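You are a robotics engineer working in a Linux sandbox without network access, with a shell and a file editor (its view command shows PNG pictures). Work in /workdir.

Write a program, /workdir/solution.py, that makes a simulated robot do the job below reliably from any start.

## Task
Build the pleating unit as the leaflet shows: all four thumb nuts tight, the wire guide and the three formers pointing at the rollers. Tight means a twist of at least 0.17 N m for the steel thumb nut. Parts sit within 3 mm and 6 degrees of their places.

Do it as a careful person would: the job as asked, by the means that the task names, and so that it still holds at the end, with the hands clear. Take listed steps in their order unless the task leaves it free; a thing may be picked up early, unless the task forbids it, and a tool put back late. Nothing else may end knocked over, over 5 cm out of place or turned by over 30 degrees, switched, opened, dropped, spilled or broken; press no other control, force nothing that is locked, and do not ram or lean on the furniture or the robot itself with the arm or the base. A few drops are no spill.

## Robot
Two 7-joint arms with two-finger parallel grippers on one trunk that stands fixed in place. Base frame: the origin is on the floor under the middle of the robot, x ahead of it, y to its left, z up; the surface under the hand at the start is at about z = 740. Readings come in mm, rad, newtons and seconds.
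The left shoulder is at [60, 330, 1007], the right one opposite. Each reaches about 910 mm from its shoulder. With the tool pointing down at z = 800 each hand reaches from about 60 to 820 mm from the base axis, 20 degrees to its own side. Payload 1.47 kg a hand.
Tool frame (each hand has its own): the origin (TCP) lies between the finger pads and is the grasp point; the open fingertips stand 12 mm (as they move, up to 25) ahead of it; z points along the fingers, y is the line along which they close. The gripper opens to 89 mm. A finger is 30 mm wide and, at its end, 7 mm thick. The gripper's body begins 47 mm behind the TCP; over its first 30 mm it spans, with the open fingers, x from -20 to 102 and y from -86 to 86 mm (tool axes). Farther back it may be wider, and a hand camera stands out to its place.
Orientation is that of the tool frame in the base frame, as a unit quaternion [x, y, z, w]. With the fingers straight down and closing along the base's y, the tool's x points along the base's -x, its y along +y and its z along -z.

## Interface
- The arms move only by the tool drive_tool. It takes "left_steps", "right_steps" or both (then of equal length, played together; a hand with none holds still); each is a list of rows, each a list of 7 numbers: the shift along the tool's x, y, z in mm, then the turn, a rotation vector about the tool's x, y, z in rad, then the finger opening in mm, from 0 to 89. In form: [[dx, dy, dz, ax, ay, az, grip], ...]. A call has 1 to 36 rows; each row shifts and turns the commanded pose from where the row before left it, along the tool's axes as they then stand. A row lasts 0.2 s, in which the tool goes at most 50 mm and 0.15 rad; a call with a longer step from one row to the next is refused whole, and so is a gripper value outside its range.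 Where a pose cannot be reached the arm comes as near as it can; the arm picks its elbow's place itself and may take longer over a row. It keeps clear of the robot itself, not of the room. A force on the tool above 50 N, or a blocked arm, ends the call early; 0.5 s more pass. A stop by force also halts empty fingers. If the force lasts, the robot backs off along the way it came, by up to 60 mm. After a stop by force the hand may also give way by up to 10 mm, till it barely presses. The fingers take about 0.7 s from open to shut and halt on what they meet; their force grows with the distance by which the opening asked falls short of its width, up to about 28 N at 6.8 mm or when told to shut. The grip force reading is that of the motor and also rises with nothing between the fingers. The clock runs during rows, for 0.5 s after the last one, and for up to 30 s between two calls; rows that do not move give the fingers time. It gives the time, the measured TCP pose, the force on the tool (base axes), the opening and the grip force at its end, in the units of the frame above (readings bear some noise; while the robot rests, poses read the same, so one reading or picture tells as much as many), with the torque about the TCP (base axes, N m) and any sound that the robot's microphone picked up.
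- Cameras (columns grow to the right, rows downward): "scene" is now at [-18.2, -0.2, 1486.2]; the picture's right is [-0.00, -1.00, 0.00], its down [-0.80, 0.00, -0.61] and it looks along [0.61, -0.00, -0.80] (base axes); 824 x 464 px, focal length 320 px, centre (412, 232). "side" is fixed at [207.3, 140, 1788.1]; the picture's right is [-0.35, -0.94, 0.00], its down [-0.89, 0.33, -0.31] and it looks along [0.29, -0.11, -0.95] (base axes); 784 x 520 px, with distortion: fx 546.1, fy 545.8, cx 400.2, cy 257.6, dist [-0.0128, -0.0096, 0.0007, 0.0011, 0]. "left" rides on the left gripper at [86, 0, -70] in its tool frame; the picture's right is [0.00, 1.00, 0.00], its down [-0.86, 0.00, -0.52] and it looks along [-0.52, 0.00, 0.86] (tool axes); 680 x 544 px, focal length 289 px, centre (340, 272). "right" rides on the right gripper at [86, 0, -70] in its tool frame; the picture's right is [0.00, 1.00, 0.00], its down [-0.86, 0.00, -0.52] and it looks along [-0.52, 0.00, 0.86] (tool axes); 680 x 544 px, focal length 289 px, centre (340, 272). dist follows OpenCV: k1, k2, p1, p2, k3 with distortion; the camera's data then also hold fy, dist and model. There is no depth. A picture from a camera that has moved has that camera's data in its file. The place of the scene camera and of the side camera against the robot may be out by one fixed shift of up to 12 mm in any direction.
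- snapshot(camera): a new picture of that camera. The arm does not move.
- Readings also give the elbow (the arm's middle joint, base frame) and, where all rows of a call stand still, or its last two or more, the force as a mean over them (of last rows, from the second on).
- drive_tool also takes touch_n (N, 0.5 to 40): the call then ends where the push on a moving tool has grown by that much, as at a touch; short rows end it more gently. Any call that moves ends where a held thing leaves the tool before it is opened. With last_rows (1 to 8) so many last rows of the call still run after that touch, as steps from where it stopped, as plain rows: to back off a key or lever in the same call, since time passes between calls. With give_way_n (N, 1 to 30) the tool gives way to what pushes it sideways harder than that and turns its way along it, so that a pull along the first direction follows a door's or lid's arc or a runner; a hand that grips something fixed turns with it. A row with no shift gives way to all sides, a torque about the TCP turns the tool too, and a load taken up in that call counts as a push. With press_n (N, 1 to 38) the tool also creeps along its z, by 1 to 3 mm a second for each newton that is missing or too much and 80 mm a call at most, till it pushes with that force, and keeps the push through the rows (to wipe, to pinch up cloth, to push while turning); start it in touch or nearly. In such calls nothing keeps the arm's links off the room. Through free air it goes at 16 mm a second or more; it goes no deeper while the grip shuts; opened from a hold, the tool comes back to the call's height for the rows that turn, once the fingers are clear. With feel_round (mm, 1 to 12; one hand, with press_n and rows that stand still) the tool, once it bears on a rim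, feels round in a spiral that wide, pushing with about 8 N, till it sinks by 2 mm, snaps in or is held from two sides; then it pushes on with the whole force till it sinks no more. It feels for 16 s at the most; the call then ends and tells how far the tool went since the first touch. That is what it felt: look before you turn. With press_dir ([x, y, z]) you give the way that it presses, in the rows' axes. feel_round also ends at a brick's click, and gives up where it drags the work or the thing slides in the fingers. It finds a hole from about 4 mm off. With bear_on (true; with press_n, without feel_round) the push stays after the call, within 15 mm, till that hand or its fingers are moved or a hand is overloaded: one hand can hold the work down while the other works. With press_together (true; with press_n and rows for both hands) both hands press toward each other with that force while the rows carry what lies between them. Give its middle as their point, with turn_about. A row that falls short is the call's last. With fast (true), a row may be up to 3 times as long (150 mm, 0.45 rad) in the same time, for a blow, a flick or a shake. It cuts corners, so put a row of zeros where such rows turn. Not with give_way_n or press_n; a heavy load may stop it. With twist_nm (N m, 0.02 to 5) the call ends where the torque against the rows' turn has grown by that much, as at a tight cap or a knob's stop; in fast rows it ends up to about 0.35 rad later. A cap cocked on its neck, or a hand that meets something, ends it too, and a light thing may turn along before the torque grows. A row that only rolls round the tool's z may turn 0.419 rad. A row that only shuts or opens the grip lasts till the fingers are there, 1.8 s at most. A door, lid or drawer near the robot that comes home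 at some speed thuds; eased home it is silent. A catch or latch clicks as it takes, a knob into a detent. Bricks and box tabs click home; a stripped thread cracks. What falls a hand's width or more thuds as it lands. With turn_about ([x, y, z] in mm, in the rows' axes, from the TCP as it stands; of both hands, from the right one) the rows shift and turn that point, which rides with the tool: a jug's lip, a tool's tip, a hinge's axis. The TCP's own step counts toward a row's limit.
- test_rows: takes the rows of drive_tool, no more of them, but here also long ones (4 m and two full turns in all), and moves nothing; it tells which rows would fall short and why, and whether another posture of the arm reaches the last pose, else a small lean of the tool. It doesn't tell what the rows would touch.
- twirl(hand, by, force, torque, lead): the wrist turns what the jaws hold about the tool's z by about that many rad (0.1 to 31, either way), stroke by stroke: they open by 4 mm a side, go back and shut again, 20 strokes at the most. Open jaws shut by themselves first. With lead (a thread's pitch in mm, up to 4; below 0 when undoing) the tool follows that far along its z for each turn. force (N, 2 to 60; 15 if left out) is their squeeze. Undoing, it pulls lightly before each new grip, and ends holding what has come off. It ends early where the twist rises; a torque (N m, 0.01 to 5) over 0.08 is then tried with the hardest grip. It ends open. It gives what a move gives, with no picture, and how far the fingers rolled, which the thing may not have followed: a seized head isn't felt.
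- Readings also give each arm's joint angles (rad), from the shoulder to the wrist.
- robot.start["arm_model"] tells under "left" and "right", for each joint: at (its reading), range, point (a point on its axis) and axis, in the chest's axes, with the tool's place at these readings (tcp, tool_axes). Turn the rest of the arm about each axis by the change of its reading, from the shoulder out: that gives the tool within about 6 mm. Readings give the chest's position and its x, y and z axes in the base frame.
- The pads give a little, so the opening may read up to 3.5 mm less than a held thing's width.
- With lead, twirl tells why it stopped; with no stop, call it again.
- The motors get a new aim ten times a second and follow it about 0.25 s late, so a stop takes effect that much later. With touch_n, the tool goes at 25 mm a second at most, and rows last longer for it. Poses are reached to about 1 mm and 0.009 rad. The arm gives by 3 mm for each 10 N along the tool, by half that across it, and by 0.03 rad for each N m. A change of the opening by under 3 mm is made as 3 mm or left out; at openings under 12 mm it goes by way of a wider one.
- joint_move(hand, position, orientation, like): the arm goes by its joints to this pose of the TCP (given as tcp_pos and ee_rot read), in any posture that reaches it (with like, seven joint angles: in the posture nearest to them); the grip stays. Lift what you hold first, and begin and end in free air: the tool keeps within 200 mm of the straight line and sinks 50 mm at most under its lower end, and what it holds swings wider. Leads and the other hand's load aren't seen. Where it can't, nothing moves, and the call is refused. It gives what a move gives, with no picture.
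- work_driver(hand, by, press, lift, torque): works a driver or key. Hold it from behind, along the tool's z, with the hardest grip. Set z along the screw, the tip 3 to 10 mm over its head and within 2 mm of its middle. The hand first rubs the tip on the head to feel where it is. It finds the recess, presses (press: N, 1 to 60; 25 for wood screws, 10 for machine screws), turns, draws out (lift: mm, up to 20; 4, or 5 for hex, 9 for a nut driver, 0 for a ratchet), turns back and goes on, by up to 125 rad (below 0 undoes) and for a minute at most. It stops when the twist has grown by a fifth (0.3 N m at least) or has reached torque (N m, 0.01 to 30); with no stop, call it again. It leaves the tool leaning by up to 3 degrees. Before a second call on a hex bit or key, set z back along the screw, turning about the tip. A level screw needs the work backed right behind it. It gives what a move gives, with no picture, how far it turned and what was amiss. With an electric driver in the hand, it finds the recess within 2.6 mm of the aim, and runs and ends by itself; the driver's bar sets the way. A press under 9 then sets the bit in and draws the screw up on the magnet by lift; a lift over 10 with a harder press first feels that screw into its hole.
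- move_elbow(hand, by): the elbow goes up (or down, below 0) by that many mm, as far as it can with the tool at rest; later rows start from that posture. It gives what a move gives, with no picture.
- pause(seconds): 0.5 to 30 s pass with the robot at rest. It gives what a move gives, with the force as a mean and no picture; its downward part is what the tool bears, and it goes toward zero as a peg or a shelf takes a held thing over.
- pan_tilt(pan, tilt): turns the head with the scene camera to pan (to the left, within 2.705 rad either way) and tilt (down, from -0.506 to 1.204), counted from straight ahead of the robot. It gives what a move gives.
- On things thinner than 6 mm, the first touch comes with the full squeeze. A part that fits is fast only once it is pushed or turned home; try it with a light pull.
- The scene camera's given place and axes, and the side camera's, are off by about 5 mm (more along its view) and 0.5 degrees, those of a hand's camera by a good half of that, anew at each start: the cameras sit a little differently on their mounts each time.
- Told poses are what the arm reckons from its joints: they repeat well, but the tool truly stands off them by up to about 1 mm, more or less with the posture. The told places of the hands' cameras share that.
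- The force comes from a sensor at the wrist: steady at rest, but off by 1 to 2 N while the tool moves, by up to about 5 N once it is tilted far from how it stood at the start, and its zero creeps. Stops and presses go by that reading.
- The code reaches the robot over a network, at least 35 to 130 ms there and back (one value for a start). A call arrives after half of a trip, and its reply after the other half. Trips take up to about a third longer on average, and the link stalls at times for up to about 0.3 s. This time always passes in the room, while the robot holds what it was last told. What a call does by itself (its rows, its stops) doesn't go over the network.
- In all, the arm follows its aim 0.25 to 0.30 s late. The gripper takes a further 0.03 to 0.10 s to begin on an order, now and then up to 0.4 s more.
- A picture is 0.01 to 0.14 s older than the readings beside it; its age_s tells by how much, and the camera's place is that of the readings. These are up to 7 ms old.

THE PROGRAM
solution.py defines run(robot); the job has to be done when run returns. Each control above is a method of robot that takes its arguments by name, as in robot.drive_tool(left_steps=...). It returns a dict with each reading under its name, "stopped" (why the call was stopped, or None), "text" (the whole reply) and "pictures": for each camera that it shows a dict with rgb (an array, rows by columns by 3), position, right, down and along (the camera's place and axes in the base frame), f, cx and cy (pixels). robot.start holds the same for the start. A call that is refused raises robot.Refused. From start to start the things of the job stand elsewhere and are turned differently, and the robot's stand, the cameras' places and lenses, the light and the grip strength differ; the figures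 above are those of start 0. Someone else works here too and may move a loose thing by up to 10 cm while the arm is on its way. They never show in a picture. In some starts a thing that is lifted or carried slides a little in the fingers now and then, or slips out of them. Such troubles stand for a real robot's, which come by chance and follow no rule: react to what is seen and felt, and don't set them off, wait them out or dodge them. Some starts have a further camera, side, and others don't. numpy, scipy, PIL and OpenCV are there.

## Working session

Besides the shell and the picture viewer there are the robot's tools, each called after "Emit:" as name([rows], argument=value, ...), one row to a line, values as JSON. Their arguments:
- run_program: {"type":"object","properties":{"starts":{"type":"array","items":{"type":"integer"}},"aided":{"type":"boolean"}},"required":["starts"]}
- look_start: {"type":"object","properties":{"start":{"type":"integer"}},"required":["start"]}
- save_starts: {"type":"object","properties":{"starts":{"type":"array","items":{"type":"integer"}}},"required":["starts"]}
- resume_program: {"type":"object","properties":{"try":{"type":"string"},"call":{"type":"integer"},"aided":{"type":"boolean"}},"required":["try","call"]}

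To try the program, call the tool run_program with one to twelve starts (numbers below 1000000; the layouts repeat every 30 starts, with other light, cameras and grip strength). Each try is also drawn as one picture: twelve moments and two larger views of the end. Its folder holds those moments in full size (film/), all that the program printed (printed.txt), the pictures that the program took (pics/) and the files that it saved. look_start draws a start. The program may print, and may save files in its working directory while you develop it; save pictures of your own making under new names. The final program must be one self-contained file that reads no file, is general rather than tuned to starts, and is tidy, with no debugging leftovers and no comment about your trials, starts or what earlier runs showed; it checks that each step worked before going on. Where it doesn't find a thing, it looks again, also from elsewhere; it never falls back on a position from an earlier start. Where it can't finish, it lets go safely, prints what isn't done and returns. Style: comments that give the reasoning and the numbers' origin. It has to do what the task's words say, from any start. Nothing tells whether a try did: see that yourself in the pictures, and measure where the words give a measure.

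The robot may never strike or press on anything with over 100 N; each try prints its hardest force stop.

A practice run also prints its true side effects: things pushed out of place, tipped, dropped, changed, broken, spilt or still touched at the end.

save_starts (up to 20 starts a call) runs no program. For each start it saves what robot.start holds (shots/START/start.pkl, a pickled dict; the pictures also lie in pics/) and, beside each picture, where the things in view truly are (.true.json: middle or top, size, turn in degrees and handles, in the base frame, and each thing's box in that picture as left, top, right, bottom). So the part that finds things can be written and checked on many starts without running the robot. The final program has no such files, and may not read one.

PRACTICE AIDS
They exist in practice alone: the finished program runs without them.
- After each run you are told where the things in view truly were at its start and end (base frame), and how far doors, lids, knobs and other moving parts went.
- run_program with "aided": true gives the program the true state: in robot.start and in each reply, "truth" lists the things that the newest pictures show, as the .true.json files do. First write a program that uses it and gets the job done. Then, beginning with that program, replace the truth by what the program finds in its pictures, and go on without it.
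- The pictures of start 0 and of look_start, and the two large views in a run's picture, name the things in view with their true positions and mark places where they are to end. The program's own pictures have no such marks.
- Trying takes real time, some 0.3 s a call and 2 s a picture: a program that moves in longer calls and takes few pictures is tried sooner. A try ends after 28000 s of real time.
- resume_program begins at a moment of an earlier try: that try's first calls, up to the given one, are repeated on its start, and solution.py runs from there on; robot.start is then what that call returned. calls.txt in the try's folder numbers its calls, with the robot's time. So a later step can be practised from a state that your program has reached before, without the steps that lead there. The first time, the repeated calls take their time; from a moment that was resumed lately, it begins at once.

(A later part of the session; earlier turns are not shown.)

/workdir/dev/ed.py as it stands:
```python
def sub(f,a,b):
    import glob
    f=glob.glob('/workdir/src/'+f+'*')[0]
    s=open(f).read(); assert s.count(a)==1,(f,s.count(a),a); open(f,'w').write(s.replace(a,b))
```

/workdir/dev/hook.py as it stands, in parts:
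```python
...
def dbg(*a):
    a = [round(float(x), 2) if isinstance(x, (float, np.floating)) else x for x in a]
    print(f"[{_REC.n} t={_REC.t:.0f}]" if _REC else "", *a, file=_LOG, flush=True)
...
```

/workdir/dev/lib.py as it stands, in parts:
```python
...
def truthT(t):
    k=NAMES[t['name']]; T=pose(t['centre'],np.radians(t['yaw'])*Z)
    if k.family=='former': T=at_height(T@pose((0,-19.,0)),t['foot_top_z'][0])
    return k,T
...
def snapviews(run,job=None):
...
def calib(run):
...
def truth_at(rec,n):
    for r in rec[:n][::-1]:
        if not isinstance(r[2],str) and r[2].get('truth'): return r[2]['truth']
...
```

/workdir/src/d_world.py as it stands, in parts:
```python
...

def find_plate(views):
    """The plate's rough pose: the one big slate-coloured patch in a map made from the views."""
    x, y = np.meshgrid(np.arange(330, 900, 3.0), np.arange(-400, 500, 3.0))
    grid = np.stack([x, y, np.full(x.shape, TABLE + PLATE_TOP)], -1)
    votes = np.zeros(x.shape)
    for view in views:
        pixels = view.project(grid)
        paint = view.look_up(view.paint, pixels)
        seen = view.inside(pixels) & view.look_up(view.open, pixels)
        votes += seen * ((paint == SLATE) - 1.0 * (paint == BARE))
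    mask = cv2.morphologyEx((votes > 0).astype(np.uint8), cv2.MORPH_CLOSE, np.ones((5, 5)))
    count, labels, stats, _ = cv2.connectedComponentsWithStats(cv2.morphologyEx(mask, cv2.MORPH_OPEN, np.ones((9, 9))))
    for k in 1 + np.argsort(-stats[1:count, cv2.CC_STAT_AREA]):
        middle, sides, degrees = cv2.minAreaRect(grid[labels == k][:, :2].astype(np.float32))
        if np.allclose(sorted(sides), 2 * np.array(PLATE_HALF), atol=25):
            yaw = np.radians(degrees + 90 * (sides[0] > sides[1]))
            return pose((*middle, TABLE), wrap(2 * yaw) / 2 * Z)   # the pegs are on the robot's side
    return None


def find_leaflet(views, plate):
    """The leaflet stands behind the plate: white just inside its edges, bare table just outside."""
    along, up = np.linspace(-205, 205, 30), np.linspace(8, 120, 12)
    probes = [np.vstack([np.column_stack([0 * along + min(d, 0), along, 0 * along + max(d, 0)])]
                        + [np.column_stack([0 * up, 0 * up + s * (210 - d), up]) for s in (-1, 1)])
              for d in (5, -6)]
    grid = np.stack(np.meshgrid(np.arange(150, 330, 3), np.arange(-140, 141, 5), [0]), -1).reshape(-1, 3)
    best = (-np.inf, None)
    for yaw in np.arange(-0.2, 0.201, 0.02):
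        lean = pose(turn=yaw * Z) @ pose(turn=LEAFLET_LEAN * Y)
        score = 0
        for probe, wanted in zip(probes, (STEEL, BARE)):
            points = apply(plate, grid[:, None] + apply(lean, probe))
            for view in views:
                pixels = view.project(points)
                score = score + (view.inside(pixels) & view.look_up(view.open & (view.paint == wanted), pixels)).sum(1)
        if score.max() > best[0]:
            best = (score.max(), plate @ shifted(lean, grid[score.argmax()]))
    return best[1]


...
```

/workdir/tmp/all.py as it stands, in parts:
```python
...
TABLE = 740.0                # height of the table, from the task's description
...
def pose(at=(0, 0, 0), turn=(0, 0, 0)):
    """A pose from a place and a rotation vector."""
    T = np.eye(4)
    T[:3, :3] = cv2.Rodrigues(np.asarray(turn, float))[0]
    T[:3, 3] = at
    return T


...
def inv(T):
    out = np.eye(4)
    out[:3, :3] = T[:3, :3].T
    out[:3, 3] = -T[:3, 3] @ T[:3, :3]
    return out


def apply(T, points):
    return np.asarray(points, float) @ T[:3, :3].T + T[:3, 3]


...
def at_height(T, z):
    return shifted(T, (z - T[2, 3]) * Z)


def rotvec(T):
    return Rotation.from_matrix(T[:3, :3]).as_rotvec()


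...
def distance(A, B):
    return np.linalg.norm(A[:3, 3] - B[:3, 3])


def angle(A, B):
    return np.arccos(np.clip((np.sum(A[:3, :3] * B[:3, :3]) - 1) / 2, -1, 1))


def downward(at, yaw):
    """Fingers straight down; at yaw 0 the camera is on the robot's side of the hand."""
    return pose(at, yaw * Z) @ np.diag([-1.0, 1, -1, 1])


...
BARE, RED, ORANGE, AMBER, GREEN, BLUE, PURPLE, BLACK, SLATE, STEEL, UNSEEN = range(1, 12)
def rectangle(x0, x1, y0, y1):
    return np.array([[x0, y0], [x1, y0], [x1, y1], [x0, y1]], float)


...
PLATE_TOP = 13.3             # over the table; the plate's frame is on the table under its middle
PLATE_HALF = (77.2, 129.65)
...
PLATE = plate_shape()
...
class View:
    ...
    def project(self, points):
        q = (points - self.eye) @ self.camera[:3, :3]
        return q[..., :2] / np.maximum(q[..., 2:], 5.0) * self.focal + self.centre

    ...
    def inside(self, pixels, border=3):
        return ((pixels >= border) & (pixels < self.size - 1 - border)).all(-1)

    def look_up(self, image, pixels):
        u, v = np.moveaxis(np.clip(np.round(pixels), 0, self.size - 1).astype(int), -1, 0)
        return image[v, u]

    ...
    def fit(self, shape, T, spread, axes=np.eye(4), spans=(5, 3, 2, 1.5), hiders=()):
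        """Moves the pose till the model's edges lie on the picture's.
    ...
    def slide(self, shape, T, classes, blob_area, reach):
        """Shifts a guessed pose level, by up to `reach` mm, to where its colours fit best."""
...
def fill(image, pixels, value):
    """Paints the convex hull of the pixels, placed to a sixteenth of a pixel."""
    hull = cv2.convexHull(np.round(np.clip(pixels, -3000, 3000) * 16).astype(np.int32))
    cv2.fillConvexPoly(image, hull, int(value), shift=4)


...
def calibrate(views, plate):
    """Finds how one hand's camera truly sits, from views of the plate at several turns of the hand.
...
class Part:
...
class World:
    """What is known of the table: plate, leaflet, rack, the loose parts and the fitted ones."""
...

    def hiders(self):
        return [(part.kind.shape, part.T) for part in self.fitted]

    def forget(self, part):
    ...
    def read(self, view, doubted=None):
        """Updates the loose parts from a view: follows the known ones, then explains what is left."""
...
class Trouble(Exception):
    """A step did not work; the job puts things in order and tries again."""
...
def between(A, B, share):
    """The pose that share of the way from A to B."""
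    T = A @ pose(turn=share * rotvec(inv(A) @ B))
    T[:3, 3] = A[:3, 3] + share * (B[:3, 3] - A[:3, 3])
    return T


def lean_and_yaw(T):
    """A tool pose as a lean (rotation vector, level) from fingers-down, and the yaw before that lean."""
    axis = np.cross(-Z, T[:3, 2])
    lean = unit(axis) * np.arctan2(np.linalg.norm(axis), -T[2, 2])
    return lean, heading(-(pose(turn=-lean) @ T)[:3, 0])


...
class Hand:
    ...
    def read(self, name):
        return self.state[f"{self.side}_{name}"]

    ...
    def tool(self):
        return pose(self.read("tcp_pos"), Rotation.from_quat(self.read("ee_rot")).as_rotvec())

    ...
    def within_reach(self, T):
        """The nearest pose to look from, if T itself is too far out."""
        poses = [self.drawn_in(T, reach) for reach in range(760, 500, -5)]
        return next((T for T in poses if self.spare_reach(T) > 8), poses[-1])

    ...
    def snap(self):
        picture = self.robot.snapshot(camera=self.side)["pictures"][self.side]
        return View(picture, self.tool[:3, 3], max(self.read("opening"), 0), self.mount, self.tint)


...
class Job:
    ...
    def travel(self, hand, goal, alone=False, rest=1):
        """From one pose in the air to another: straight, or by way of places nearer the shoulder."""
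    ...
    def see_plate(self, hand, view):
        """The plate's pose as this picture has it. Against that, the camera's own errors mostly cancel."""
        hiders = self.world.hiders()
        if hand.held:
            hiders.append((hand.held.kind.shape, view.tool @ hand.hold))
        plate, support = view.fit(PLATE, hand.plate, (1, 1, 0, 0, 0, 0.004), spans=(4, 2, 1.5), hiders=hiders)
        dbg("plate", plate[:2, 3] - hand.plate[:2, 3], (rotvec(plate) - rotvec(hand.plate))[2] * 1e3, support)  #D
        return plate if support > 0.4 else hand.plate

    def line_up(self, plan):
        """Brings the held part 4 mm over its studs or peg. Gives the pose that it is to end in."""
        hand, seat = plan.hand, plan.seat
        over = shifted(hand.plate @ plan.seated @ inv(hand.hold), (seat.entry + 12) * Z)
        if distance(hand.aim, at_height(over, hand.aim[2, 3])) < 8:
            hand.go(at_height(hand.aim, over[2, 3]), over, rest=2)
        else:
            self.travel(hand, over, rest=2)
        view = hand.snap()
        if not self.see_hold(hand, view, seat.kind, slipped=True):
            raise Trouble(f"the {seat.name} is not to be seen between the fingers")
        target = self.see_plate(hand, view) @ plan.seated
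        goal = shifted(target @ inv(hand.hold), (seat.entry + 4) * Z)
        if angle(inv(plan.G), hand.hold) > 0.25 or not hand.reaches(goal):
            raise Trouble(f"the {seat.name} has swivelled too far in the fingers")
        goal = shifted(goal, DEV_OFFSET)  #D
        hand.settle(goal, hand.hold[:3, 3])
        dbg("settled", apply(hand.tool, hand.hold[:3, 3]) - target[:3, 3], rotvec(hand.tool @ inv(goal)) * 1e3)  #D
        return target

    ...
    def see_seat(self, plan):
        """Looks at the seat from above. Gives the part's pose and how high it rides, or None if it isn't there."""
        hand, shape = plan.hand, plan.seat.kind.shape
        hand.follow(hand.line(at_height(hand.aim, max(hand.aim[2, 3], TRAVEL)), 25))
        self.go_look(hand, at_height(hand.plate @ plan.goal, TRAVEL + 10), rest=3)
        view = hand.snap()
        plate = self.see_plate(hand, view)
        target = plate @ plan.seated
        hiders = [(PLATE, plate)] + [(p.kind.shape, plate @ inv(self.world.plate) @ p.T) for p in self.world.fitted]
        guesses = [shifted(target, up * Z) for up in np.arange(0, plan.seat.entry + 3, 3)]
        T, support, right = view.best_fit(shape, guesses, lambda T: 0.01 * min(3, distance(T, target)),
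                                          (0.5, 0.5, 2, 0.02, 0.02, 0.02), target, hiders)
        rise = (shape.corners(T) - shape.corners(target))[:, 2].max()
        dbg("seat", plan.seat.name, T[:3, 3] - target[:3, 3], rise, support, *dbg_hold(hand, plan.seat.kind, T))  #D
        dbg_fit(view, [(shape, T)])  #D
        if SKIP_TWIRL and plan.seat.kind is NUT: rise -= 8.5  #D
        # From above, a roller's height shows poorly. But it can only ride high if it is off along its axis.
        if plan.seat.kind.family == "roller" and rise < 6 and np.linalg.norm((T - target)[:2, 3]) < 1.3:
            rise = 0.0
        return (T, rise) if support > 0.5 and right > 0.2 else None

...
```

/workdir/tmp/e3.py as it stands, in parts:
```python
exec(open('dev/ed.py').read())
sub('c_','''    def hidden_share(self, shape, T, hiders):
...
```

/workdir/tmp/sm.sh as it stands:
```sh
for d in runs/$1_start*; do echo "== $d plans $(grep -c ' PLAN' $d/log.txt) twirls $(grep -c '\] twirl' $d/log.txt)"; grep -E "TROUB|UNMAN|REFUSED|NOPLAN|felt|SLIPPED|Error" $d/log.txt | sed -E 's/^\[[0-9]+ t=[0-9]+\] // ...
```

```bash
cd /workdir && bash tmp/sm.sh 019; grep -E "PLAN|down to|felt|seat |STOP" runs/019_start4/log.txt | cut -c1-210 | head -70
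```

```text
== runs/019_start4 plans 18 twirls 0
     12    felt # #]
      1 TROUBLE the fingers did not close properly on the thumb nut
== runs/019_start6 plans 17 twirls 0
      7    felt # #]
      2    felt #  #]
      1    felt # ]
      1    felt # , #]
== runs/019_start7 plans 19 twirls 0
     10    felt # #]
      1 TROUBLE the black saddle slipped out of the fingers
      1 SLIPPED 
== runs/019_start9 plans 20 twirls 0
      6    felt # , #]
      5    felt #  #]
      1 TROUBLE the orange wire guide slipped out of the fingers
      1 TROUBLE the green former slipped out of the fingers
      1 SLIPPED 
      1    felt # ]
[42 t=56] PLAN gold saddle [499. 356. 751.] turns 0.0 q 0.91 left w 16.0 open 34.0 lean 0.0 G [ 0.   0.  23.1] cost 0.9 -> left gold saddle drop 8
[59 t=99]    down to 81.2 height 85.73 [0.1, 0.0, -1.3] [0.01, 0.02, 0.01]
[63 t=104]    down to 81.2 height 87.27 [0.1, -0.1, -1.6] [0.0, 0.01, 0.0]
[65 t=114]    felt 7.07 -3.142]
[70 t=118] seat left gold saddle [-0.2   0.47  0.34] 0.6 0.99 | est-true [-0.8  -0.17  0.14] yaw -90.0 tilt 0
[70 t=118] PLAN gold saddle [ 420. -269.  751.] turns 0.0 q 0.93 right w 16.0 open 34.0 lean 0.0 G [ 0.   0.  23.1] cost 1.04 -> right gold saddle drop 8
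[88 t=149]    down to 81.2 height 81.17 [-0.3, 0.1, -2.0] [-0.03, -0.05, 0.0]
[89 t=152]    down to 15 height 15.36 [-2.6, -1.5, -0.7] [-0.08, 0.03, 0.04]
[90 t=154]    down to 8 height 7.77 [-0.7, -2.1, -1.4] [-0.12, -0.03, 0.05]
[95 t=159] seat right gold saddle [0.24 0.8  0.32] 0.59 0.99 | est-true [ 0.15 -0.18  0.12] yaw -90.0 tilt 0
[95 t=159] PLAN bare roller [646. 279. 764.] turns 0.0 q 0.85 left w 32.0 open 50.0 lean 0.0 G [ 0.   0.  13.7] cost 0.51 -> bare roller drop 0
[113 t=190]    down to 64.2 height 64.45 [-0.1, -0.3, -3.4] [0.05, -0.01, 0.01]
[114 t=193]    down to 7 height 6.35 [-0.4, -0.4, -3.4] [0.05, -0.07, 0.0]
[115 t=195]    down to -2 height 1.75 [-0.2, -0.4, -3.5] [0.06, -0.03, 0.0]
[120 t=200] seat bare roller [ 0.26  1.78 -0.47] 0.59 0.93 | est-true [0.09 0.18 0.33] yaw -90.0 tilt 21
[120 t=200] PLAN black saddle [467. -44. 756.] turns 0.0 q 0.91 right w 16.0 open 34.0 lean 0.0 G [ 0.   0.  23.1] cost 0.09 -> right black saddle drop 0
[142 t=234]    down to 59.2 height 65.94 [0.3, 0.1, 0.0] [-0.01, 0.06, -0.01]
[150 t=246]    down to 59.2 height 64.75 [0.0, -0.1, -0.6] [-0.02, 0.0, -0.01]
[152 t=268]    felt -0.04 4.014]
[153 t=269]    down to -2 height -0.04 [-0.2, -0.5, 3.0] [-0.03, 0.09, -0.04]
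[158 t=274] seat right black saddle [-0.5   0.26  2.8 ] 3.59 0.88 | est-true [0.83 0.09 2.6 ] yaw 88.0 tilt 0
[166 t=286]    down to 59.2 height 66.03 [-0.2, 0.2, 0.2] [-0.02, -0.01, -0.01]
[167 t=300] STOP drive_tool stopped in row 10 (right hand): it sank and bears again, or is held from two sides; the commanded pose is now the measured one
[168 t=301]    felt 0.53 4.014]
[169 t=302]    down to -2 height 0.53 [-1.2, -0.1, 2.9] [-0.06, 0.05, -0.01]
[174 t=306] seat right black saddle [-0.19 -0.27  0.76] 0.86 0.9 | est-true [-0.04 -0.43  0.56] yaw 89.0 tilt 0
[174 t=306] PLAN black saddle [754. 104. 756.] turns 0.0 q 0.95 left w 16.0 open 34.0 lean 22.5 G [  0.   -11.3   27.29] cost 1.7 -> left black saddle drop 0
[193 t=337]    down to 59.2 height 65.28 [-0.8, 0.0, 0.4] [0.03, 0.1, 0.04]
[200 t=348]    down to 59.2 height 65.12 [-0.3, 0.1, -0.1] [-0.05, 0.01, 0.0]
[202 t=371]    felt 0.26 -3.316]
[203 t=372]    down to -2 height 0.26 [-0.1, -0.1, 3.5] [-0.05, 0.13, 0.0]
[208 t=377] seat left black saddle [ 0.17  0.32 -0.69] 0.05 0.98 | est-true [-0.91  0.73 -0.89] yaw 89.0 tilt 0
[208 t=377] PLAN red roller [703. 317. 764.] turns 0.0 q 0.9 left w 32.0 open 50.0 lean 0.0 G [ 0.   0.  13.7] cost 0.52 -> red roller drop 0
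[223 t=399]    down to 32.2 height 32.83 [0.0, 0.1, -1.7] [0.0, 0.0, 0.0]
[224 t=401]    down to 7 height 7.13 [0.0, 0.2, -0.8] [0.07, -0.02, -0.02]
[225 t=403]    down to -2 height 5.83 [0.6, -0.9, 0.2] [0.26, -0.04, -0.07]
[231 t=413]    down to 32.2 height 32.95 [0.0, -0.3, -2.0] [0.06, -0.01, 0.01]
[232 t=415]    down to 7 height 6.85 [-0.3, -0.4, -1.8] [0.07, -0.05, 0.0]
[233 t=417]    down to -2 height 4.15 [-0.4, -1.3, -2.0] [0.11, -0.03, 0.02]
[240 t=429]    down to 32.2 height 31.3 [-0.5, -0.1, -1.7] [0.03, -0.06, 0.01]
[241 t=430]    down to 7 height 6.4 [-0.3, 0.0, -1.7] [0.02, -0.06, 0.0]
[242 t=433]    down to -2 height 0.3 [-0.2, -0.8, 0.8] [0.23, 0.01, 0.0]
[247 t=437] seat red roller [ 1.03  1.53 -0.44] -0.25 0.92 | est-true [-0.43  0.75 -0.64] yaw -91.0 tilt 0
[247 t=437] PLAN blue saddle [ 397. -388.  748.] turns 0.0 q 0.91 right w 16.0 open 34.0 lean 0.0 G [ 0.   0.  20.1] cost 1.05 -> right blue saddle drop 8
[264 t=467]    down to 27.2 height 33.76 [-0.6, 0.1, 0.1] [-0.03, -0.07, -0.02]
[268 t=472]    down to 27.2 height 33.86 [-0.3, -0.2, 0.1] [-0.02, -0.03, -0.03]
[269 t=480] STOP drive_tool stopped in row 10 (right hand): it sank and bears again, or is held from two sides; the commanded pose is now the measured one
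[270 t=481]    felt 5.16 4.014]
[275 t=484] seat right blue saddle [0.15 0.43 1.19] 1.28 0.96 | est-true [0.06 0.23 0.99] yaw -90.0 tilt 0
[275 t=484] PLAN blue saddle [486. 282. 748.] turns 0.0 q 0.92 left w 16.0 open 34.0 lean 0.0 G [ 0.   0.  20.1] cost 1.07 -> left blue saddle drop 8
[295 t=519]    down to 27.2 height 28.51 [-0.8, 0.2, 1.2] [-0.03, -0.03, 0.0]
[296 t=520]    down to 15 height 14.71 [-0.8, 0.1, 0.4] [0.0, -0.11, 0.0]
[297 t=522]    down to 8 height 7.41 [-3.3, 0.5, 1.4] [-0.03, 0.02, 0.01]
[302 t=526] seat left blue saddle [ 0.49  0.11 -0.11] 0.32 1.0 | est-true [-0.54  0.3  -0.31] yaw 90.0 tilt 0
[302 t=526] PLAN thumb nut [ 503. -184.  747.] turns 0.0 q 0.93 left w 24.0 open 42.0 lean 0.0 G [ 0.   0.  21.1] cost 0.37 -> near left thumb nut drop 0
[317 t=547]    down to 11.2 height 16.74 [-1.2, -0.6, 1.6] [-0.07, -0.02, 0.0]
[323 t=556]    down to 11.2 height 11.03 [0.2, 0.2, 0.9] [-0.08, 0.01, 0.0]
[324 t=558]    down to 6.5 height 8.43 [-0.8, -0.2, 1.8] [-0.11, -0.06, -0.01]
[329 t=562] seat near left thumb nut [-0.12  0.11  6.75] 6.79 0.99 | est-true [-0.87  0.84 -1.45] yaw -177.0 tilt 0
[329 t=562] PLAN thumb nut [ 556. -319.  747.] turns 0.0 q 0.84 right w 24.0 open 42.0 lean 0.0 G [ 0.   0.  21.1] cost 0.37 -> near right thumb nut drop 0
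[343 t=582] PLAN thumb nut [ 545. -254.  747.] turns 0.0 q 0.91 right w 24.0 open 42.0 lean 0.0 G [ 0.   0.  21.1] cost 0.37 -> near right thumb nut drop 0
[361 t=604]    down to 11.2 height 17.74 [0.0, -0.4, -1.2] [0.05, 0.0, -0.02]
[365 t=610]    down to 11.2 height 17.8 [0.0, -0.2, -0.5] [0.03, -0.05, -0.02]
[366 t=614] STOP drive_tool stopped in row 10 (right hand): it sank and bears again, or is held from two sides; the commanded pose is now the measured one
[367 t=615]    felt 8.0 4.014]
[372 t=619] seat near right thumb nut [0.11 0.16 9.07] 9.13 0.97 | est-true [0.9  0.12 0.87] yaw -104.0 tilt 0
[372 t=619] PLAN thumb nut [ 643. -284.  747.] turns 0.0 q 0.91 right w 24.0 open 42.0 lean 0.0 G [ 0.   0.  21.1] cost 0.38 -> far right thumb nut drop 0
[389 t=640]    down to 11.2 height 18.27 [-0.1, -0.5, -0.5] [0.09, -0.05, -0.01]
[393 t=646]    down to 11.2 height 18.2 [0.0, -0.1, -0.7] [0.04, -0.05, -0.02]
[394 t=649] STOP drive_tool stopped in row 10 (right hand): it sank and bears again, or is held from two sides; the commanded pose is now the measured one
```

```bash
cd /workdir && for s in 4 7; do echo == $s; grep -E "\] plate|calibrated" runs/019_start$s/log.txt | cut -c1-100 | sed -E 's/ t=[0-9]+//; s/plate //' | tr '\n' ';' | tr -s ' '; echo; done; grep -E -B3 -A12 "TROUBLE" runs/019_start9/log.txt | grep -v "fit \|plate" | cut -c1-220
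```

```text
== 4
[27] calibrated right [ 2.13 -1.23 -1.55] [ 0.66 4.41 -0.17] [602.27 0.09] -1.11 0.12;[42] calibrated left [ 0.95 -0.75 0.55] [4.87 0.25 1.77] [601.63 -0.23] -3.33 0.08;[42] [601.95 -0.07] leaflet [817.92 -10.55] rack [674.11 299.5 ] n 16;[55] [-0.01 0.75] 0.69 0.96;[61] [-0.06 0.77] 0.93 0.96;[70] [-0.07 0.7 ] 0.23 0.84;[85] [ 0.25 -0.13] -1.45 0.88;[95] [ 0.29 -0.03] -0.08 0.81;[111] [0.38 0.71] 1.85 0.92;[120] [0.7 0.71] 1.27 0.92;[135] [ 0.28 -0.19] -0.41 0.85;[144] [ 0.18 -0.02] -1.2 0.88;[158] [-0.62 -1.01] -6.25 0.68;[164] [-0.33 -0.83] -3.61 0.67;[174] [-0.67 -0.96] -7.29 0.72;[189] [-1.52 0.11] -10.18 0.98;[195] [-1.16 0.04] -9.63 0.98;[208] [-0.97 1.22] -12.44 0.93;[221] [-0.72 1.09] -10.85 0.93;[227] [-0.69 0.93] -9.74 0.86;[235] [-0.61 1.02] -11.21 0.94;[247] [-0.59 1. ] -12.0 0.9;[262] [ 0.03 -0.13] -2.36 0.61;[266] [ 0.06 -0. ] -2.2 0.6;[275] [-0.54 0.12] -10.62 0.86;[290] [-0.23 0.19] -2.07 0.5;[302] [-0.93 1. ] -12.47 0.95;[315] [-1.08 0.8 ] -12.4 0.86;[319] [-1.28 1.1 ] -8.42 0.84;[329] [-1.37 1.09] -9.92 0.82;[356] [-0.6 0.19] -11.29 0.74;[363] [-0.64 0.1 ] -11.37 0.76;[372] [-0.46 -0.01] -12.41 0.73;[385] [-0.44 0.22] -7.89 0.62;[391] [-0.42 0.24] -9.78 0.73;[401] [-0.74 0.51] -11.95 0.81;[437] [-0.95 1.2 ] -11.1 0.93;[443] [-0.98 1.25] -7.7 0.8;[454] [-1.05 1.09] -8.41 0.86;[485] [-1.01 0.27] -13.48 0.93;[491] [-0.98 0.72] -9.31 0.72;[502] [-1.03 0.41] -11.89 0.86;[515] [-0.49 0.79] -9.0 0.78;[520] [-0.39 0.69] -6.76 0.71;[535] [-1.16 0.46] -11.39 0.86;[549] [-0.75 0.33] -11.91 0.82;[553] [-0.46 0.56] -7.58 0.68;[568] [-0.43 0.39] -4.58 0.67;[581] [0.2 0.93] -1.82 0.74;[585] [0.33 0.58] -1.97 0.73;[595] [-0.21 0.72] -2.71 0.59;
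== 7
[27] calibrated right [ 1.9 -2.05 3.26] [-0.99 2.36 -1.07] [603.2 100.7] 3.51 0.12;[42] calibrated left [-0.64 0.37 -3.9 ] [ 2.96 2.06 -1.3 ] [602.58 100.58] 2.14 0.14;[42] [602.89 100.64] leaflet [824.89 101.27] rack [734.78 384.55] n 16;[57] [ 0.53 -0.88] -1.25 0.93;[63] [ 0.21 -0.92] -0.34 0.88;[72] [ 0.36 -0.74] 0.35 0.85;[88] [0.02 0.14] 1.03 0.87;[92] [0.2 0.2] 1.36 0.88;[104] [ 0.32 -0.07] -0.3 0.81;[117] [0.24 0.01] 0.29 0.93;[123] [ 0.09 -0.09] 0.6 0.91;[132] [-0.05 -0.03] 0.55 0.92;[147] [ 0. -0.96] 0.63 0.87;[151] [-0.13 -0.69] -0.33 0.87;[161] [ 0.01 -0.63] 2.58 0.81;[215] [ 0.23 -0.1 ] 0.86 0.93;[227] [0.56 0.01] -0.09 0.83;[240] [ 0.22 -0. ] 0.7 0.94;[251] [0.32 0.13] 0.71 0.96;[264] [ 0.22 -0.15] 0.69 0.92;[273] [ 0.22 -0.02] -0.39 0.97;[282] [0.3 0.04] 0.4 0.9;[295] [ 0.64 -0.56] 1.44 0.78;[299] [ 0.06 -0.55] 0.13 0.78;[310] [ 0.64 -0.33] 1.51 0.75;[326] [ 0.65 -0.43] 0.01 0.83;[331] [ 0.38 -0.66] 0.23 0.81;[344] [ 0.7 -0.61] 0.83 0.75;[357] [ 0.67 -0.58] -0.18 0.94;[363] [ 0.33 -0.59] -0.35 0.84;[373] [ 0.44 -0.98] -0.73 0.89;[388] [ 0.56 -0.02] -0.22 0.73;[396] [ 0.77 -0.24] -0.91 0.73;[406] [ 0.21 -0.28] 0.92 0.78;[445] [ 0.1 -0.25] 1.83 0.89;[452] [ 0.19 -0.43] 1.52 0.87;[464] [ 0.22 -0.08] 1.81 0.8;[495] [ 0.4 -0.2] 2.07 0.92;[502] [ 0.63 -0.13] 1.6 0.79;[516] [ 0.02 -0.08] 2.11 0.93;[529] [ 0.32 -0.13] 1.8 0.96;[540] [ 0.35 -0.19] 1.39 0.87;[554] [-0.16 -0.24] -0.24 0.82;[559] [-0.13 -0.25] 0.8 0.81;[570] [ 0.21 -0.05] -1.23 0.79;[584] [ 0.07 -0.16] 1.41 0.95;[590] [ 0.19 -0.02] -0.02 0.94;[603] [0.38 0.19] 0.73 0.84;
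[511 t=831] hold [0.16 0.09 0.41] [0.04 0.71 0.55] 0.84 | est-true [-0.33 -0.47 -0.14] yaw -93.0 tilt 0
[512 t=833] STOP drive_tool stopped in row 5 (right hand): the held thing left the tool; the commanded pose is now the measured one
[512 t=833] TROUBLE the green former slipped out of the fingers
[515 t=835] PLAN green former [ 744. -276.  752.] turns 1.0 q 0.93 right w 23.6 open 41.6 lean 52.5 G [ 0.   19.22 40.55] cost 2.98 -> [434.  10. 781.] drop 0
[518 t=843]    again [0.28 0.16 0.  ] 0.01 0.8 False True
[523 t=851] gripped green former 24.0 23.6 [ 0.26 -0.06  0.05] [-0.1, 0.1, -0.6]
[524 t=851] hold [-0.14  0.13 -0.34] [0.18 2.28 0.27] 0.85 | est-true [-0.04 -0.27 -0.29] yaw -35.0 tilt 90
[549 t=892] PLAN green former [417.  22. 740.] turns 0.0 q 0.86 left w 23.6 open 41.6 lean 0.0 G [ 0.   0.  38.1] cost 0.03 -> green former drop 0
[554 t=901]    again [-0.28 -0.22  0.  ] 0.0 0.86 False True
[559 t=908] gripped green former 24.0 23.6 [0.13 0.14 0.1 ] [0.0, -0.4, 0.5]
[560 t=908] hold [ 1.13  0.05 -0.06] [ 0.06  2.28 -0.15] 0.83 | est-true [ 0.27 -0.89  0.32] yaw -120.0 tilt 0
[564 t=913] hold [-0.13 -0.    0.04] [-0.01  6.59 -0.04] 0.91 | est-true [0.1  0.04 0.38] yaw -90.0 tilt 0
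--
[616 t=1000] hold [0.74 0.14 0.03] [ 0.3  14.31  0.15] 0.85 | est-true [ 0.13 -0.43  0.2 ] yaw -21.0 tilt 0
[619 t=1005] STOP drive_tool stopped in row 6 (right hand): the held thing left the tool; the commanded pose is now the measured one
[619 t=1005] SLIPPED [ 709.8 -129.2  901.7]
[619 t=1005] TROUBLE the orange wire guide slipped out of the fingers
[622 t=1008] PLAN orange wire guide [ 739. -183.  740.] turns 0.0 q 0.81 right w 23.6 open 41.6 lean 0.0 G [ 0.   0.  41.9] cost 0.12 -> orange wire guide drop 0
[625 t=1012]    again [0.47 0.1  0.  ] 0.0 0.84 False True
[630 t=1021] gripped orange wire guide 24.0 23.6 [-0.23  0.03 -0.3 ] [-0.3, 0.4, 0.3]
[631 t=1021] hold [-0.51  0.18 -0.03] [0.31 2.44 1.  ] 0.86 | est-true [-0.25 -1.8  -0.58] yaw -30.0 tilt 0
[635 t=1027] hold [-0.11 -0.01  0.09] [ 0.13 -0.37  0.49] 0.85 | est-true [-1.13 -0.62 -0.28] yaw -90.0 tilt 0
[636 t=1029] settled [ 1.9   1.27 18.44] [-1.57  1.93 -5.22]
[637 t=1032]    down to 8.2 height 13.94 [0.2, 0.6, 0.1] [-0.05, 0.01, 0.01]
[639 t=1033] hold [-0.09 -0.02  0.06] [ 0.15 -1.5   0.64] 0.85 | est-true [-1.87 -1.04 -0.55] yaw -90.0 tilt 0
```

```bash
cd /workdir && sed -n 80,120p dev/lib.py; for d in runs/016* runs/017* runs/019*; do grep -E "\] plate \[" $d/log.txt | grep -v leaflet | awk '{print $NF}' | sort -n | head -4 | tr '\n' ' '; echo $d; done
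```

```text
            h=k['camera']; H=job and [x for x in job.hands if x.side==h][0]
            out[n]=(lambda r=r,h=h,p=st[h+'_tcp_pos'],o=st[h+'_opening'],H=H: View({**r['pictures'][h],'rgb':cv2.imread(r['file'])[:,:,::-1].copy()},np.array(p,float),max(o,0),H and H.mount,H and H.tint))
        else: st.update(r)
    return out
def calib(run):
    job=Job(Replay(run))
    for l in open(f'/workdir/runs/{run}/log.txt'):
        if 'calibrated' in l:
            side=l.split()[3]; a=[np.array(x.split(),float) for x in re.findall(r'\[([^\]t]*)\]',l)]
            yaw=float(l.split(']')[-1].split()[0])
            h=[h for h in job.hands if h.side==side][0]; h.mount=pose(a[0],a[1]*1e-3); h.plate=pose((*a[2],TABLE),yaw*1e-3*Z)
    V=snapviews(run,job); start,rec=records(run)
    for h in job.hands:
        h.tint=np.median([V[n]().tint for n in sorted(V)[:4] if rec[n-1][1]['camera']==h.side],0)
    return job,snapviews(run,job),rec
def crop(v,at,half,sc,items=(),gain=1.0):
    u=np.round(v.project(np.array(at,float))).astype(int); im=draw(v,items,sc,gain)
    im=np.pad(im,((half*sc,)*2,(half*sc,)*2,(0,0))); u=np.clip(u,0,v.size-1)
    return im[u[1]*sc:(u[1]+2*half)*sc,u[0]*sc:(u[0]+2*half)*sc]
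def truth_at(rec,n):
    for r in rec[:n][::-1]:
        if not isinstance(r[2],str) and r[2].get('truth'): return r[2]['truth']
def world_at(job,V,log=None):
    plate=between(job.hands[0].plate,job.hands[1].plate,.5)
    views=[V[k]() for k in sorted(V)[:12]]
    W=World(plate,find_leaflet(views,plate))
    for v in sorted(views,key=lambda v:-v.eye[2]):
        W.read(v)
        if log: log(W,v)
    return W
0.72 0.74 0.76 0.76 runs/016_start10
0.76 0.77 0.79 0.82 runs/016_start14
0.61 0.72 0.73 0.73 runs/016_start16
0.74 0.79 0.8 0.81 runs/016_start27
0.79 0.79 0.8 0.82 runs/017_start1
0.7 0.72 0.72 0.74 runs/017_start2
0.7 0.73 0.73 0.74 runs/017_start3
0.62 0.7 0.73 0.73 runs/017_start44
0.5 0.59 0.6 0.61 runs/019_start4
0.72 0.74 0.76 0.77 runs/019_start6
0.73 0.73 0.75 0.75 runs/019_start7
0.76 0.76 0.78 0.78 runs/019_start9
```

```bash
cd /workdir && python - <<'E'
exec(open('dev/ed.py').read())
sub('g_','''        hiders = self.world.hiders()
        if hand.held:
            hiders.append((hand.held.kind.shape, view.tool @ hand.hold))
        plate, support = view.fit(PLATE, hand.plate, (1, 1, 0, 0, 0, 0.004), spans=(4, 2, 1.5), hiders=hiders)
        dbg("plate", plate[:2, 3] - hand.plate[:2, 3], (rotvec(plate) - rotvec(hand.plate))[2] * 1e3, support)  #D
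        return plate if support > 0.4 else hand.plate
''','''        def fit(T, loose=1, spans=(4, 2, 1.5)):
            hiders = self.world.hiders(T)
            if hand.held:
                hiders.append((hand.held.kind.shape, view.tool @ hand.hold))
            return view.fit(PLATE, T, loose * np.array([1, 1, 0, 0, 0, 0.004]), spans=spans, hiders=hiders)

        plate, support = fit(hand.plate)
        if support < 0.8:        # it stands loose on the table, so it may have been pushed or moved
            classes = np.where(view.open & np.isin(view.paint, (SLATE, BARE)), view.paint, UNSEEN).astype(np.uint8)
            area = np.count_nonzero(classes == SLATE)
            slid = [view.slide(PLATE, hand.plate @ pose(turn=a * Z), classes, area, 110)[1]
                    for a in np.linspace(-0.3, 0.3, 7)]
            near = [hand.plate @ pose((x, y, 0)) for x in (-4, 0, 4) for y in (-4, 0, 4)]
            other = max((fit(fit(T, 10, (14, 8, 5))[0]) for T in near + slid), key=lambda f: f[1])
            if other[1] > max(0.65, support + 0.06):
                plate, support = other
        dbg("plate", plate[:2, 3] - hand.plate[:2, 3], (rotvec(plate) - rotvec(hand.plate))[2] * 1e3, support)  #D
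        # The arm's own errors make it seem off by up to 1 mm and 0.003 rad; more than that is a true move.
        if support > 0.65 and (distance(plate, hand.plate) > 1.5 or angle(plate, hand.plate) > 0.005):
            move = plate @ inv(hand.plate)
            for thing in (self.world, *self.hands):
                thing.plate = move @ thing.plate
            for part in self.world.fitted:
                part.T = move @ part.T
        return plate if support > 0.4 else hand.plate
''')
sub('d_','''    def hiders(self):
        return [(part.kind.shape, part.T) for part in self.fitted]
''','''    def hiders(self, plate):
        """Shapes and poses of the fitted parts, with the plate taken to be at that pose."""
        return [(part.kind.shape, plate @ inv(self.plate) @ part.T) for part in self.fitted]
''')
sub('g_','''        hiders = [(PLATE, plate)] + [(p.kind.shape, plate @ inv(self.world.plate) @ p.T) for p in self.world.fitted]
''','''        hiders = [(PLATE, plate), *self.world.hiders(plate)]
''')
E
grep -n "hiders()" src/*.py
cat > tmp/k31.py <<'E'
exec(open('dev/lib.py').read())
import io
_LOG=io.StringIO(); rng=np.random.default_rng(0); R={}
for run in sys.argv[1:]:
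    job,V,rec=calib(run); P0=[h.plate.copy() for h in job.hands]; W0=between(*P0,.5)
    L=open(f'runs/{run}/log.txt').read().splitlines(); k=0
    for i,l in enumerate(L):
        m=re.match(r'\[(\d+) t=\d+\] plate \[',l)
        if not m or 'leaflet' in l: continue
        n=int(m[1]); v=V[n](); hand=[h for h in job.hands if h.side==rec[n-1][1]['camera']][0]
        held='hold' in L[i-1]; fitted=[]; hand.held=None
        for t in truth_at(rec,n):
            kind,T=truthT(t)
            if held and np.linalg.norm(t['centre']-apply(v.tool,(0,0,20)))<35 and hand.held is None: hand.held=Part(kind,T); hand.hold=inv(v.tool)@T
            elif t['centre'][2]>763 and (abs(apply(inv(W0),T[:3,3])[:2])<PLATE_HALF).all(): fitted.append((kind,T))
        def see(move):
            for h,P in zip(job.hands,P0): h.plate=move@P
            job.world=World(move@W0,None); job.world.fitted=[Part(k_,move@T) for k_,T in fitted]
            t0=time.time(); T=job.see_plate(hand,v); return T,float(_LOG.getvalue().split()[-1]),time.time()-t0
        ref,s0,_=see(np.eye(4)); at=apply(inv(ref),v.tool[:3,3]); at[2]=20
        old=np.array(re.findall(r'plate \[([^\]]*)\]',l)[0].split(),float); d0=ref[:2,3]-P0[job.hands.index(hand)][:2,3]
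        if np.linalg.norm(d0-old)>.5: print(run,n,'differs',l[-30:],'->',_LOG.getvalue().splitlines()[-1][-30:])
        for size in (1.5,6,70):
            a=rng.uniform(0,7); move=W0@pose((size*np.cos(a),size*np.sin(a),0),rng.choice([-1,1])*min(.2,size*.005)*Z)@inv(W0)
            T,s,dt=see(move); e=np.linalg.norm(apply(T,at)-apply(ref,at))
            R.setdefault((size,held),[]).append((e,s,dt))
for k,r in sorted(R.items()):
    r=np.array(r); bad=r[:,0]>.7; print(k,len(r),'err',np.percentile(r[:,0],[50,90,100]).round(2),'bad',bad.sum(),'their support',r[bad,1],'time',r[:,2].max().round(1))
E
(timeout 570 python tmp/k31.py 019_start4 > tmp/o1 2>&1 &); timeout 570 python tmp/k31.py 017_start44; sleep 45; cat tmp/o1
```

```text
017_start44 245 differs  plate [-0.11  0.51] 0.62 0.77 -> 0] plate [1.47 0.52] -0.24 0.9
017_start44 256 differs ] plate [-0.17  0.45] 1.3 0.62 -> 0] plate [1.55 0.46] 1.78 0.89
(1.5, False) 16 err [0.09 0.24 1.1 ] bad 1 their support [0.84] time 0.7
(1.5, True) 17 err [0.12 0.54 0.78] bad 1 their support [0.67] time 0.5
(6, False) 16 err [0.03 0.12 0.19] bad 0 their support [] time 0.6
(6, True) 17 err [0.06 0.15 0.19] bad 0 their support [] time 0.8
(70, False) 16 err [69.33 91.11 94.1 ] bad 13 their support [0.06 0.13 0.19 0.14 0.19 0.16 0.18 0.16 0.18 0.12 0.05 0.08 0.1 ] time 0.7
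(70, True) 17 err [48.01 71.67 91.66] bad 12 their support [0.05 0.09 0.82 0.15 0.16 0.17 0.2  0.18 0.27 0.13 0.03 0.05] time 0.5
019_start4 158 differs plate [-0.62 -1.01] -6.25 0.68 -> late [-1.15 -0.94] -11.74 0.88
019_start4 164 differs plate [-0.33 -0.83] -3.61 0.67 -> plate [-1.09 -0.93] -13.33 0.9
019_start4 262 differs plate [ 0.03 -0.13] -2.36 0.61 -> late [-1.01  0.19] -15.16 0.92
019_start4 266 differs ] plate [ 0.06 -0.  ] -2.2 0.6 -> late [-0.96  0.22] -15.45 0.93
019_start4 290 differs  plate [-0.23  0.19] -2.07 0.5 -> late [-1.15  0.81] -14.36 0.98
019_start4 385 differs plate [-0.44  0.22] -7.89 0.62 -> late [-1.09  0.38] -16.44 0.87
019_start4 520 differs plate [-0.39  0.69] -6.76 0.71 -> late [-0.95  0.39] -14.37 0.88
019_start4 553 differs plate [-0.46  0.56] -7.58 0.68 -> late [-1.03  0.28] -14.56 0.88
019_start4 568 differs plate [-0.43  0.39] -4.58 0.67 -> late [-1.54 -0.05] -16.88 0.84
019_start4 581 differs ] plate [0.2  0.93] -1.82 0.74 -> late [-1.19  0.37] -14.98 0.97
019_start4 585 differs ] plate [0.33 0.58] -1.97 0.73 -> late [-1.1  -0.01] -15.04 0.97
019_start4 595 differs plate [-0.21  0.72] -2.71 0.59 -> plate [-1.18  0.27] -14.6 0.99
(1.5, False) 17 err [0.12 0.55 0.77] bad 1 their support [0.94] time 0.5
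(1.5, True) 31 err [0.1  0.37 0.66] bad 0 their support [] time 0.6
(6, False) 17 err [0.17 0.56 0.75] bad 1 their support [0.94] time 0.6
(6, True) 31 err [0.07 0.38 0.67] bad 0 their support [] time 0.6
(70, False) 17 err [48.66 90.86 96.02] bad 11 their support [0.18 0.08 0.65 0.15 0.14 0.05 0.18 0.17 0.1  0.26 0.1 ] time 0.6
(70, True) 31 err [54.43 91.02 98.16] bad 24 their support [0.25 0.17 0.06 0.19 0.17 0.17 0.09 0.14 0.14 0.8  0.04 0.07 0.19 0.16 0.21 0.08 0.08 0.07 0.17 0.18 0.03 0.   0.12 0.04] time 0.6
```

```bash
cd /workdir && python - <<'E'
exec(open('dev/ed.py').read())
s=open('src/d_world.py').read()
a=s.index('def find_plate(views):'); b=s.index('def find_leaflet')
s=s[:a]+'''def find_plate(views):
    """The plate's rough pose, or None: there its outline takes in the most slate and the least bare table."""
    cell = 2.5
    x, y = np.meshgrid(np.arange(330, 900, cell), np.arange(-400, 500, cell))
    grid = np.stack([x, y, np.full(x.shape, TABLE + PLATE_TOP)], -1)
    votes = np.zeros(x.shape)
    for view in views:
        pixels = view.project(grid)
        paint = view.look_up(view.paint, pixels)
        seen = view.inside(pixels) & view.look_up(view.open, pixels)
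        votes += seen * ((paint == SLATE) - 1.0 * (paint == BARE))
    (w, l), best = PLATE_HALF, (0.8 * np.prod(PLATE_HALF), None)     # a fifth of its face must show
    for yaw in np.arange(-1.0, 1.0, 0.025):      # the pegs are on the robot's side
        stencil = np.zeros((125, 125), np.float32)
        fill(stencil, rectangle(-w, w, -l, l) @ pose(turn=-yaw * Z)[:2, :2] / cell + 62, 1)
        _, area, _, (column, row) = cv2.minMaxLoc(cv2.filter2D(np.sign(votes), -1, stencil) * cell ** 2)
        if area > best[0]:
            best = (area, at_height(pose(grid[row, column], yaw * Z), TABLE))
    return best[1]


'''+s[b:]
open('src/d_world.py','w').write(s)
sub('g_','''            classes = np.where(view.open & np.isin(view.paint, (SLATE, BARE)), view.paint, UNSEEN).astype(np.uint8)
            area = np.count_nonzero(classes == SLATE)
            slid = [view.slide(PLATE, hand.plate @ pose(turn=a * Z), classes, area, 110)[1]
                    for a in np.linspace(-0.3, 0.3, 7)]
            near = [hand.plate @ pose((x, y, 0)) for x in (-4, 0, 4) for y in (-4, 0, 4)]
            other = max((fit(fit(T, 10, (14, 8, 5))[0]) for T in near + slid), key=lambda f: f[1])
''','''            guesses = [T @ pose((x, y, 0)) for T in (hand.plate, find_plate([view])) if T is not None
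                       for x in (-4, 0, 4) for y in (-4, 0, 4)]
            other = max((fit(fit(T, 10, (14, 8, 5))[0]) for T in guesses), key=lambda f: f[1])
''')
E
cat > tmp/k32.py <<'E'
exec(open('dev/lib.py').read())
for d in sorted(glob.glob('runs/01[2-79]*')):
    run=os.path.basename(d)
    try: job,V,rec=calib(run)
    except Exception as e: continue
    if job.hands[0].plate is None: continue
    V=snapviews(run); t0=time.time(); P=find_plate([V[k]() for k in sorted(V)[:4]]); W0=between(job.hands[0].plate,job.hands[1].plate,.5)
    print(run,(P-W0)[:2,3],round(rotvec(P@inv(W0))[2],3),round(time.time()-t0,1),end=' | ')
E
(timeout 570 python tmp/k31.py 019_start4 | grep -v differs > tmp/o1 2>&1 &); python tmp/k32.py; echo; timeout 500 python tmp/k31.py 017_start44; sleep 30; cat tmp/o1
```

```text
012_start0 [-0.2  -2.19] -0.024 0.8 | 012_start10 [-2.34 -0.69] -0.002 0.6 | 012_start5 [-0.15  0.12] 0.026 0.6 | 012_start8 [ 0.   -0.02] 0.024 0.8 | 013_start0 [-0.15  0.36] -0.023 0.6 | 013_start27 [-2.11  2.5 ] 0.023 0.6 | 013_start5 [-0.17  0.14] 0.026 0.6 | 013_start8 [ 0.07 -0.09] 0.024 0.7 | 014_start10 [-2.33 -0.63] -0.002 0.7 | 014_start14 [-0.3   2.62] 0.023 0.6 | 014_start16 [ 2.58 -0.03] -0.027 0.7 | 014_start27 [-2.07  2.48] 0.023 0.8 | 016_start10 [-2.31  1.82] -0.003 0.6 | 016_start14 [-0.38  0.14] -0.002 0.7 | 016_start16 [2.45 0.06] -0.026 0.7 | 016_start27 [-2.15  2.52] 0.023 0.7 | 017_start1 [-2.62 -0.04] 0.03 0.6 | 017_start2 [0.31 0.61] -0.023 0.7 | 017_start3 [0.52 0.  ] -0.025 0.7 | 017_start44 [0.17 0.95] 0.003 0.7 | 019_start4 [-1.95  0.07] 0.002 0.6 | 019_start6 [-1.91 -0.13] 0.024 0.6 | 019_start7 [-0.39  1.86] -0.028 0.7 | 019_start9 [-2.05 -2.66] 0.026 0.7 | 
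017_start44 245 differs  plate [-0.11  0.51] 0.62 0.77 -> 0] plate [1.47 0.52] -0.24 0.9
017_start44 256 differs ] plate [-0.17  0.45] 1.3 0.62 -> 0] plate [1.55 0.46] 1.78 0.89
(1.5, False) 16 err [0.09 0.24 1.1 ] bad 1 their support [0.84] time 0.9
(1.5, True) 17 err [0.1  0.35 0.78] bad 1 their support [0.67] time 0.8
(6, False) 16 err [0.02 0.14 0.19] bad 0 their support [] time 0.9
(6, True) 17 err [0.06 0.15 0.85] bad 1 their support [0.69] time 0.8
(70, False) 16 err [ 0.05 64.65 94.1 ] bad 5 their support [0.69 0.18 0.05 0.08 0.1 ] time 0.9
(70, True) 17 err [ 0.07 57.02 61.37] bad 6 their support [0.69 0.17 0.27 0.03 0.05 0.05] time 1.1
(1.5, False) 17 err [0.12 0.55 0.77] bad 1 their support [0.94] time 0.9
(1.5, True) 31 err [0.1  0.35 0.66] bad 0 their support [] time 1.1
(6, False) 17 err [0.18 0.56 0.75] bad 1 their support [0.94] time 0.8
(6, True) 31 err [0.07 0.35 0.67] bad 0 their support [] time 0.9
(70, False) 17 err [ 0.2  24.82 85.75] bad 3 their support [0.94 0.1  0.1 ] time 0.8
(70, True) 31 err [ 0.15 70.04 98.16] bad 8 their support [0.04 0.07 0.08 0.07 0.17 0.18 0.04 0.07] time 0.8
```

```bash
cd /workdir && python - <<'E'
exec(open('dev/ed.py').read())
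sub('d_','''    (w, l), best = PLATE_HALF, (0.8 * np.prod(PLATE_HALF), None)     # a fifth of its face must show
    for yaw in np.arange(-1.0, 1.0, 0.025):      # the pegs are on the robot's side
        stencil = np.zeros((125, 125), np.float32)
        fill(stencil, rectangle(-w, w, -l, l) @ pose(turn=-yaw * Z)[:2, :2] / cell + 62, 1)
''','''    around = grid[:125, :125, :2] - grid[62, 62, :2]
    best = (0.8 * np.prod(PLATE_HALF), None)     # a fifth of its face must show
    for yaw in np.arange(-1.0, 1.0, 0.025):      # the pegs are on the robot's side
        within = PLATE_HALF - abs(around @ pose(turn=yaw * Z)[:2, :2])
        stencil = np.clip(within.min(-1) / cell + 0.5, 0, 1)
''')
sub('g_',"""            if other[1] > max(0.65, support + 0.06):
""","""            if other[1] > max(0.72, support + 0.06):
""")
sub('g_',"""        return plate if support > 0.4 else hand.plate
""","""        return plate if support > 0.4 else None
""")
sub('g_','''        """The plate's pose as this picture has it. Against that, the camera's own errors mostly cancel."""''','''        """The plate's pose as this picture has it, or None. Against it, the camera's own errors mostly cancel."""''')
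sub('g_',"""        target = self.see_plate(hand, view) @ plan.seated
""","""        expected, plate = hand.plate, self.see_plate(hand, view)
        if plate is None or distance(plate @ seat.T, expected @ seat.T) > 10:
            self.travel(hand, hand.within_reach(downward(expected[:3, 3] + 270 * Z, lean_and_yaw(over)[1])))
            self.see_plate(hand, hand.snap())
            raise Trouble("the base plate is not where it was")
        target = plate @ plan.seated
""")
sub('g_',"""        plate = self.see_plate(hand, view)
        target = plate @ plan.seated
        hiders""","""        plate = self.see_plate(hand, view)
        if plate is None:
            return None
        target = plate @ plan.seated
        hiders""")
E
sed -i 's/T=job.see_plate(hand,v); return T,/T=job.see_plate(hand,v); return (hand.plate if T is None else T),/' tmp/k31.py
cat >> tmp/k32.py <<'E'
    if run[:3]in('017','019'):
        h=job.hands[0]; vs=[V[k]() for k in sorted(V)[:12] if rec[k-1][1]['camera']=='left']; m,T,miss=calibrate(vs,P); print('\n   calib diff',(m-h.mount)[:3,3],(T-h.plate)[:2,3],round(miss,2))
E
python tmp/k32.py
```

```text
012_start0 [-0.2   0.31] 0.001 0.7 | 012_start10 [-4.84 -0.69] -0.002 0.7 | 012_start5 [-0.15  0.12] 0.001 0.8 | 012_start8 [ 0.   -0.02] -0.001 0.7 | 013_start0 [-0.15  0.36] 0.002 0.7 | 013_start27 [-2.11  2.5 ] 0.023 0.7 | 013_start5 [-0.17  0.14] 0.001 0.7 | 013_start8 [ 0.07 -0.09] -0.001 0.8 | 014_start10 [-4.83 -0.63] -0.002 0.7 | 014_start14 [-2.8   2.62] 0.023 0.7 | 014_start16 [ 2.58 -0.03] -0.027 0.7 | 014_start27 [-2.07  2.48] 0.023 0.9 | 016_start10 [-4.81 -0.68] -0.003 0.7 | 016_start14 [-2.88  0.14] 0.023 0.7 | 016_start16 [2.45 0.06] -0.026 0.7 | 016_start27 [-2.15  2.52] 0.023 0.7 | 017_start1 [-2.62 -0.04] 0.005 0.7 | 
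   calib diff [-0.    0.01  0.01] [0.   0.01] 0.09
017_start2 [0.31 0.61] 0.002 0.7 | 
   calib diff [0.01 0.   0.01] [-0.01 -0.01] 0.13
017_start3 [-1.98  0.  ] -0.0 0.8 | 
   calib diff [-0.01 -0.    0.  ] [ 0. -0.] 0.18
017_start44 [0.17 0.95] 0.003 0.7 | 
   calib diff [ 0.03 -0.02 -0.03] [-0.  0.] 0.1
019_start4 [-1.95  0.07] -0.023 0.7 | 
   calib diff [ 0.   -0.05  0.02] [-0.03 -0.  ] 0.07
019_start6 [-1.91 -0.13] -0.001 0.7 | 
   calib diff [-0.02  0.    0.03] [-0.02 -0.02] 0.09
019_start7 [-0.39  1.86] -0.003 0.7 | 
   calib diff [ 0.01 -0.01 -0.  ] [-0.    0.01] 0.14
019_start9 [-2.05 -2.66] 0.001 0.6 | 
   calib diff [-0.01 -0.    0.01] [-0.01 -0.  ] 0.11
```

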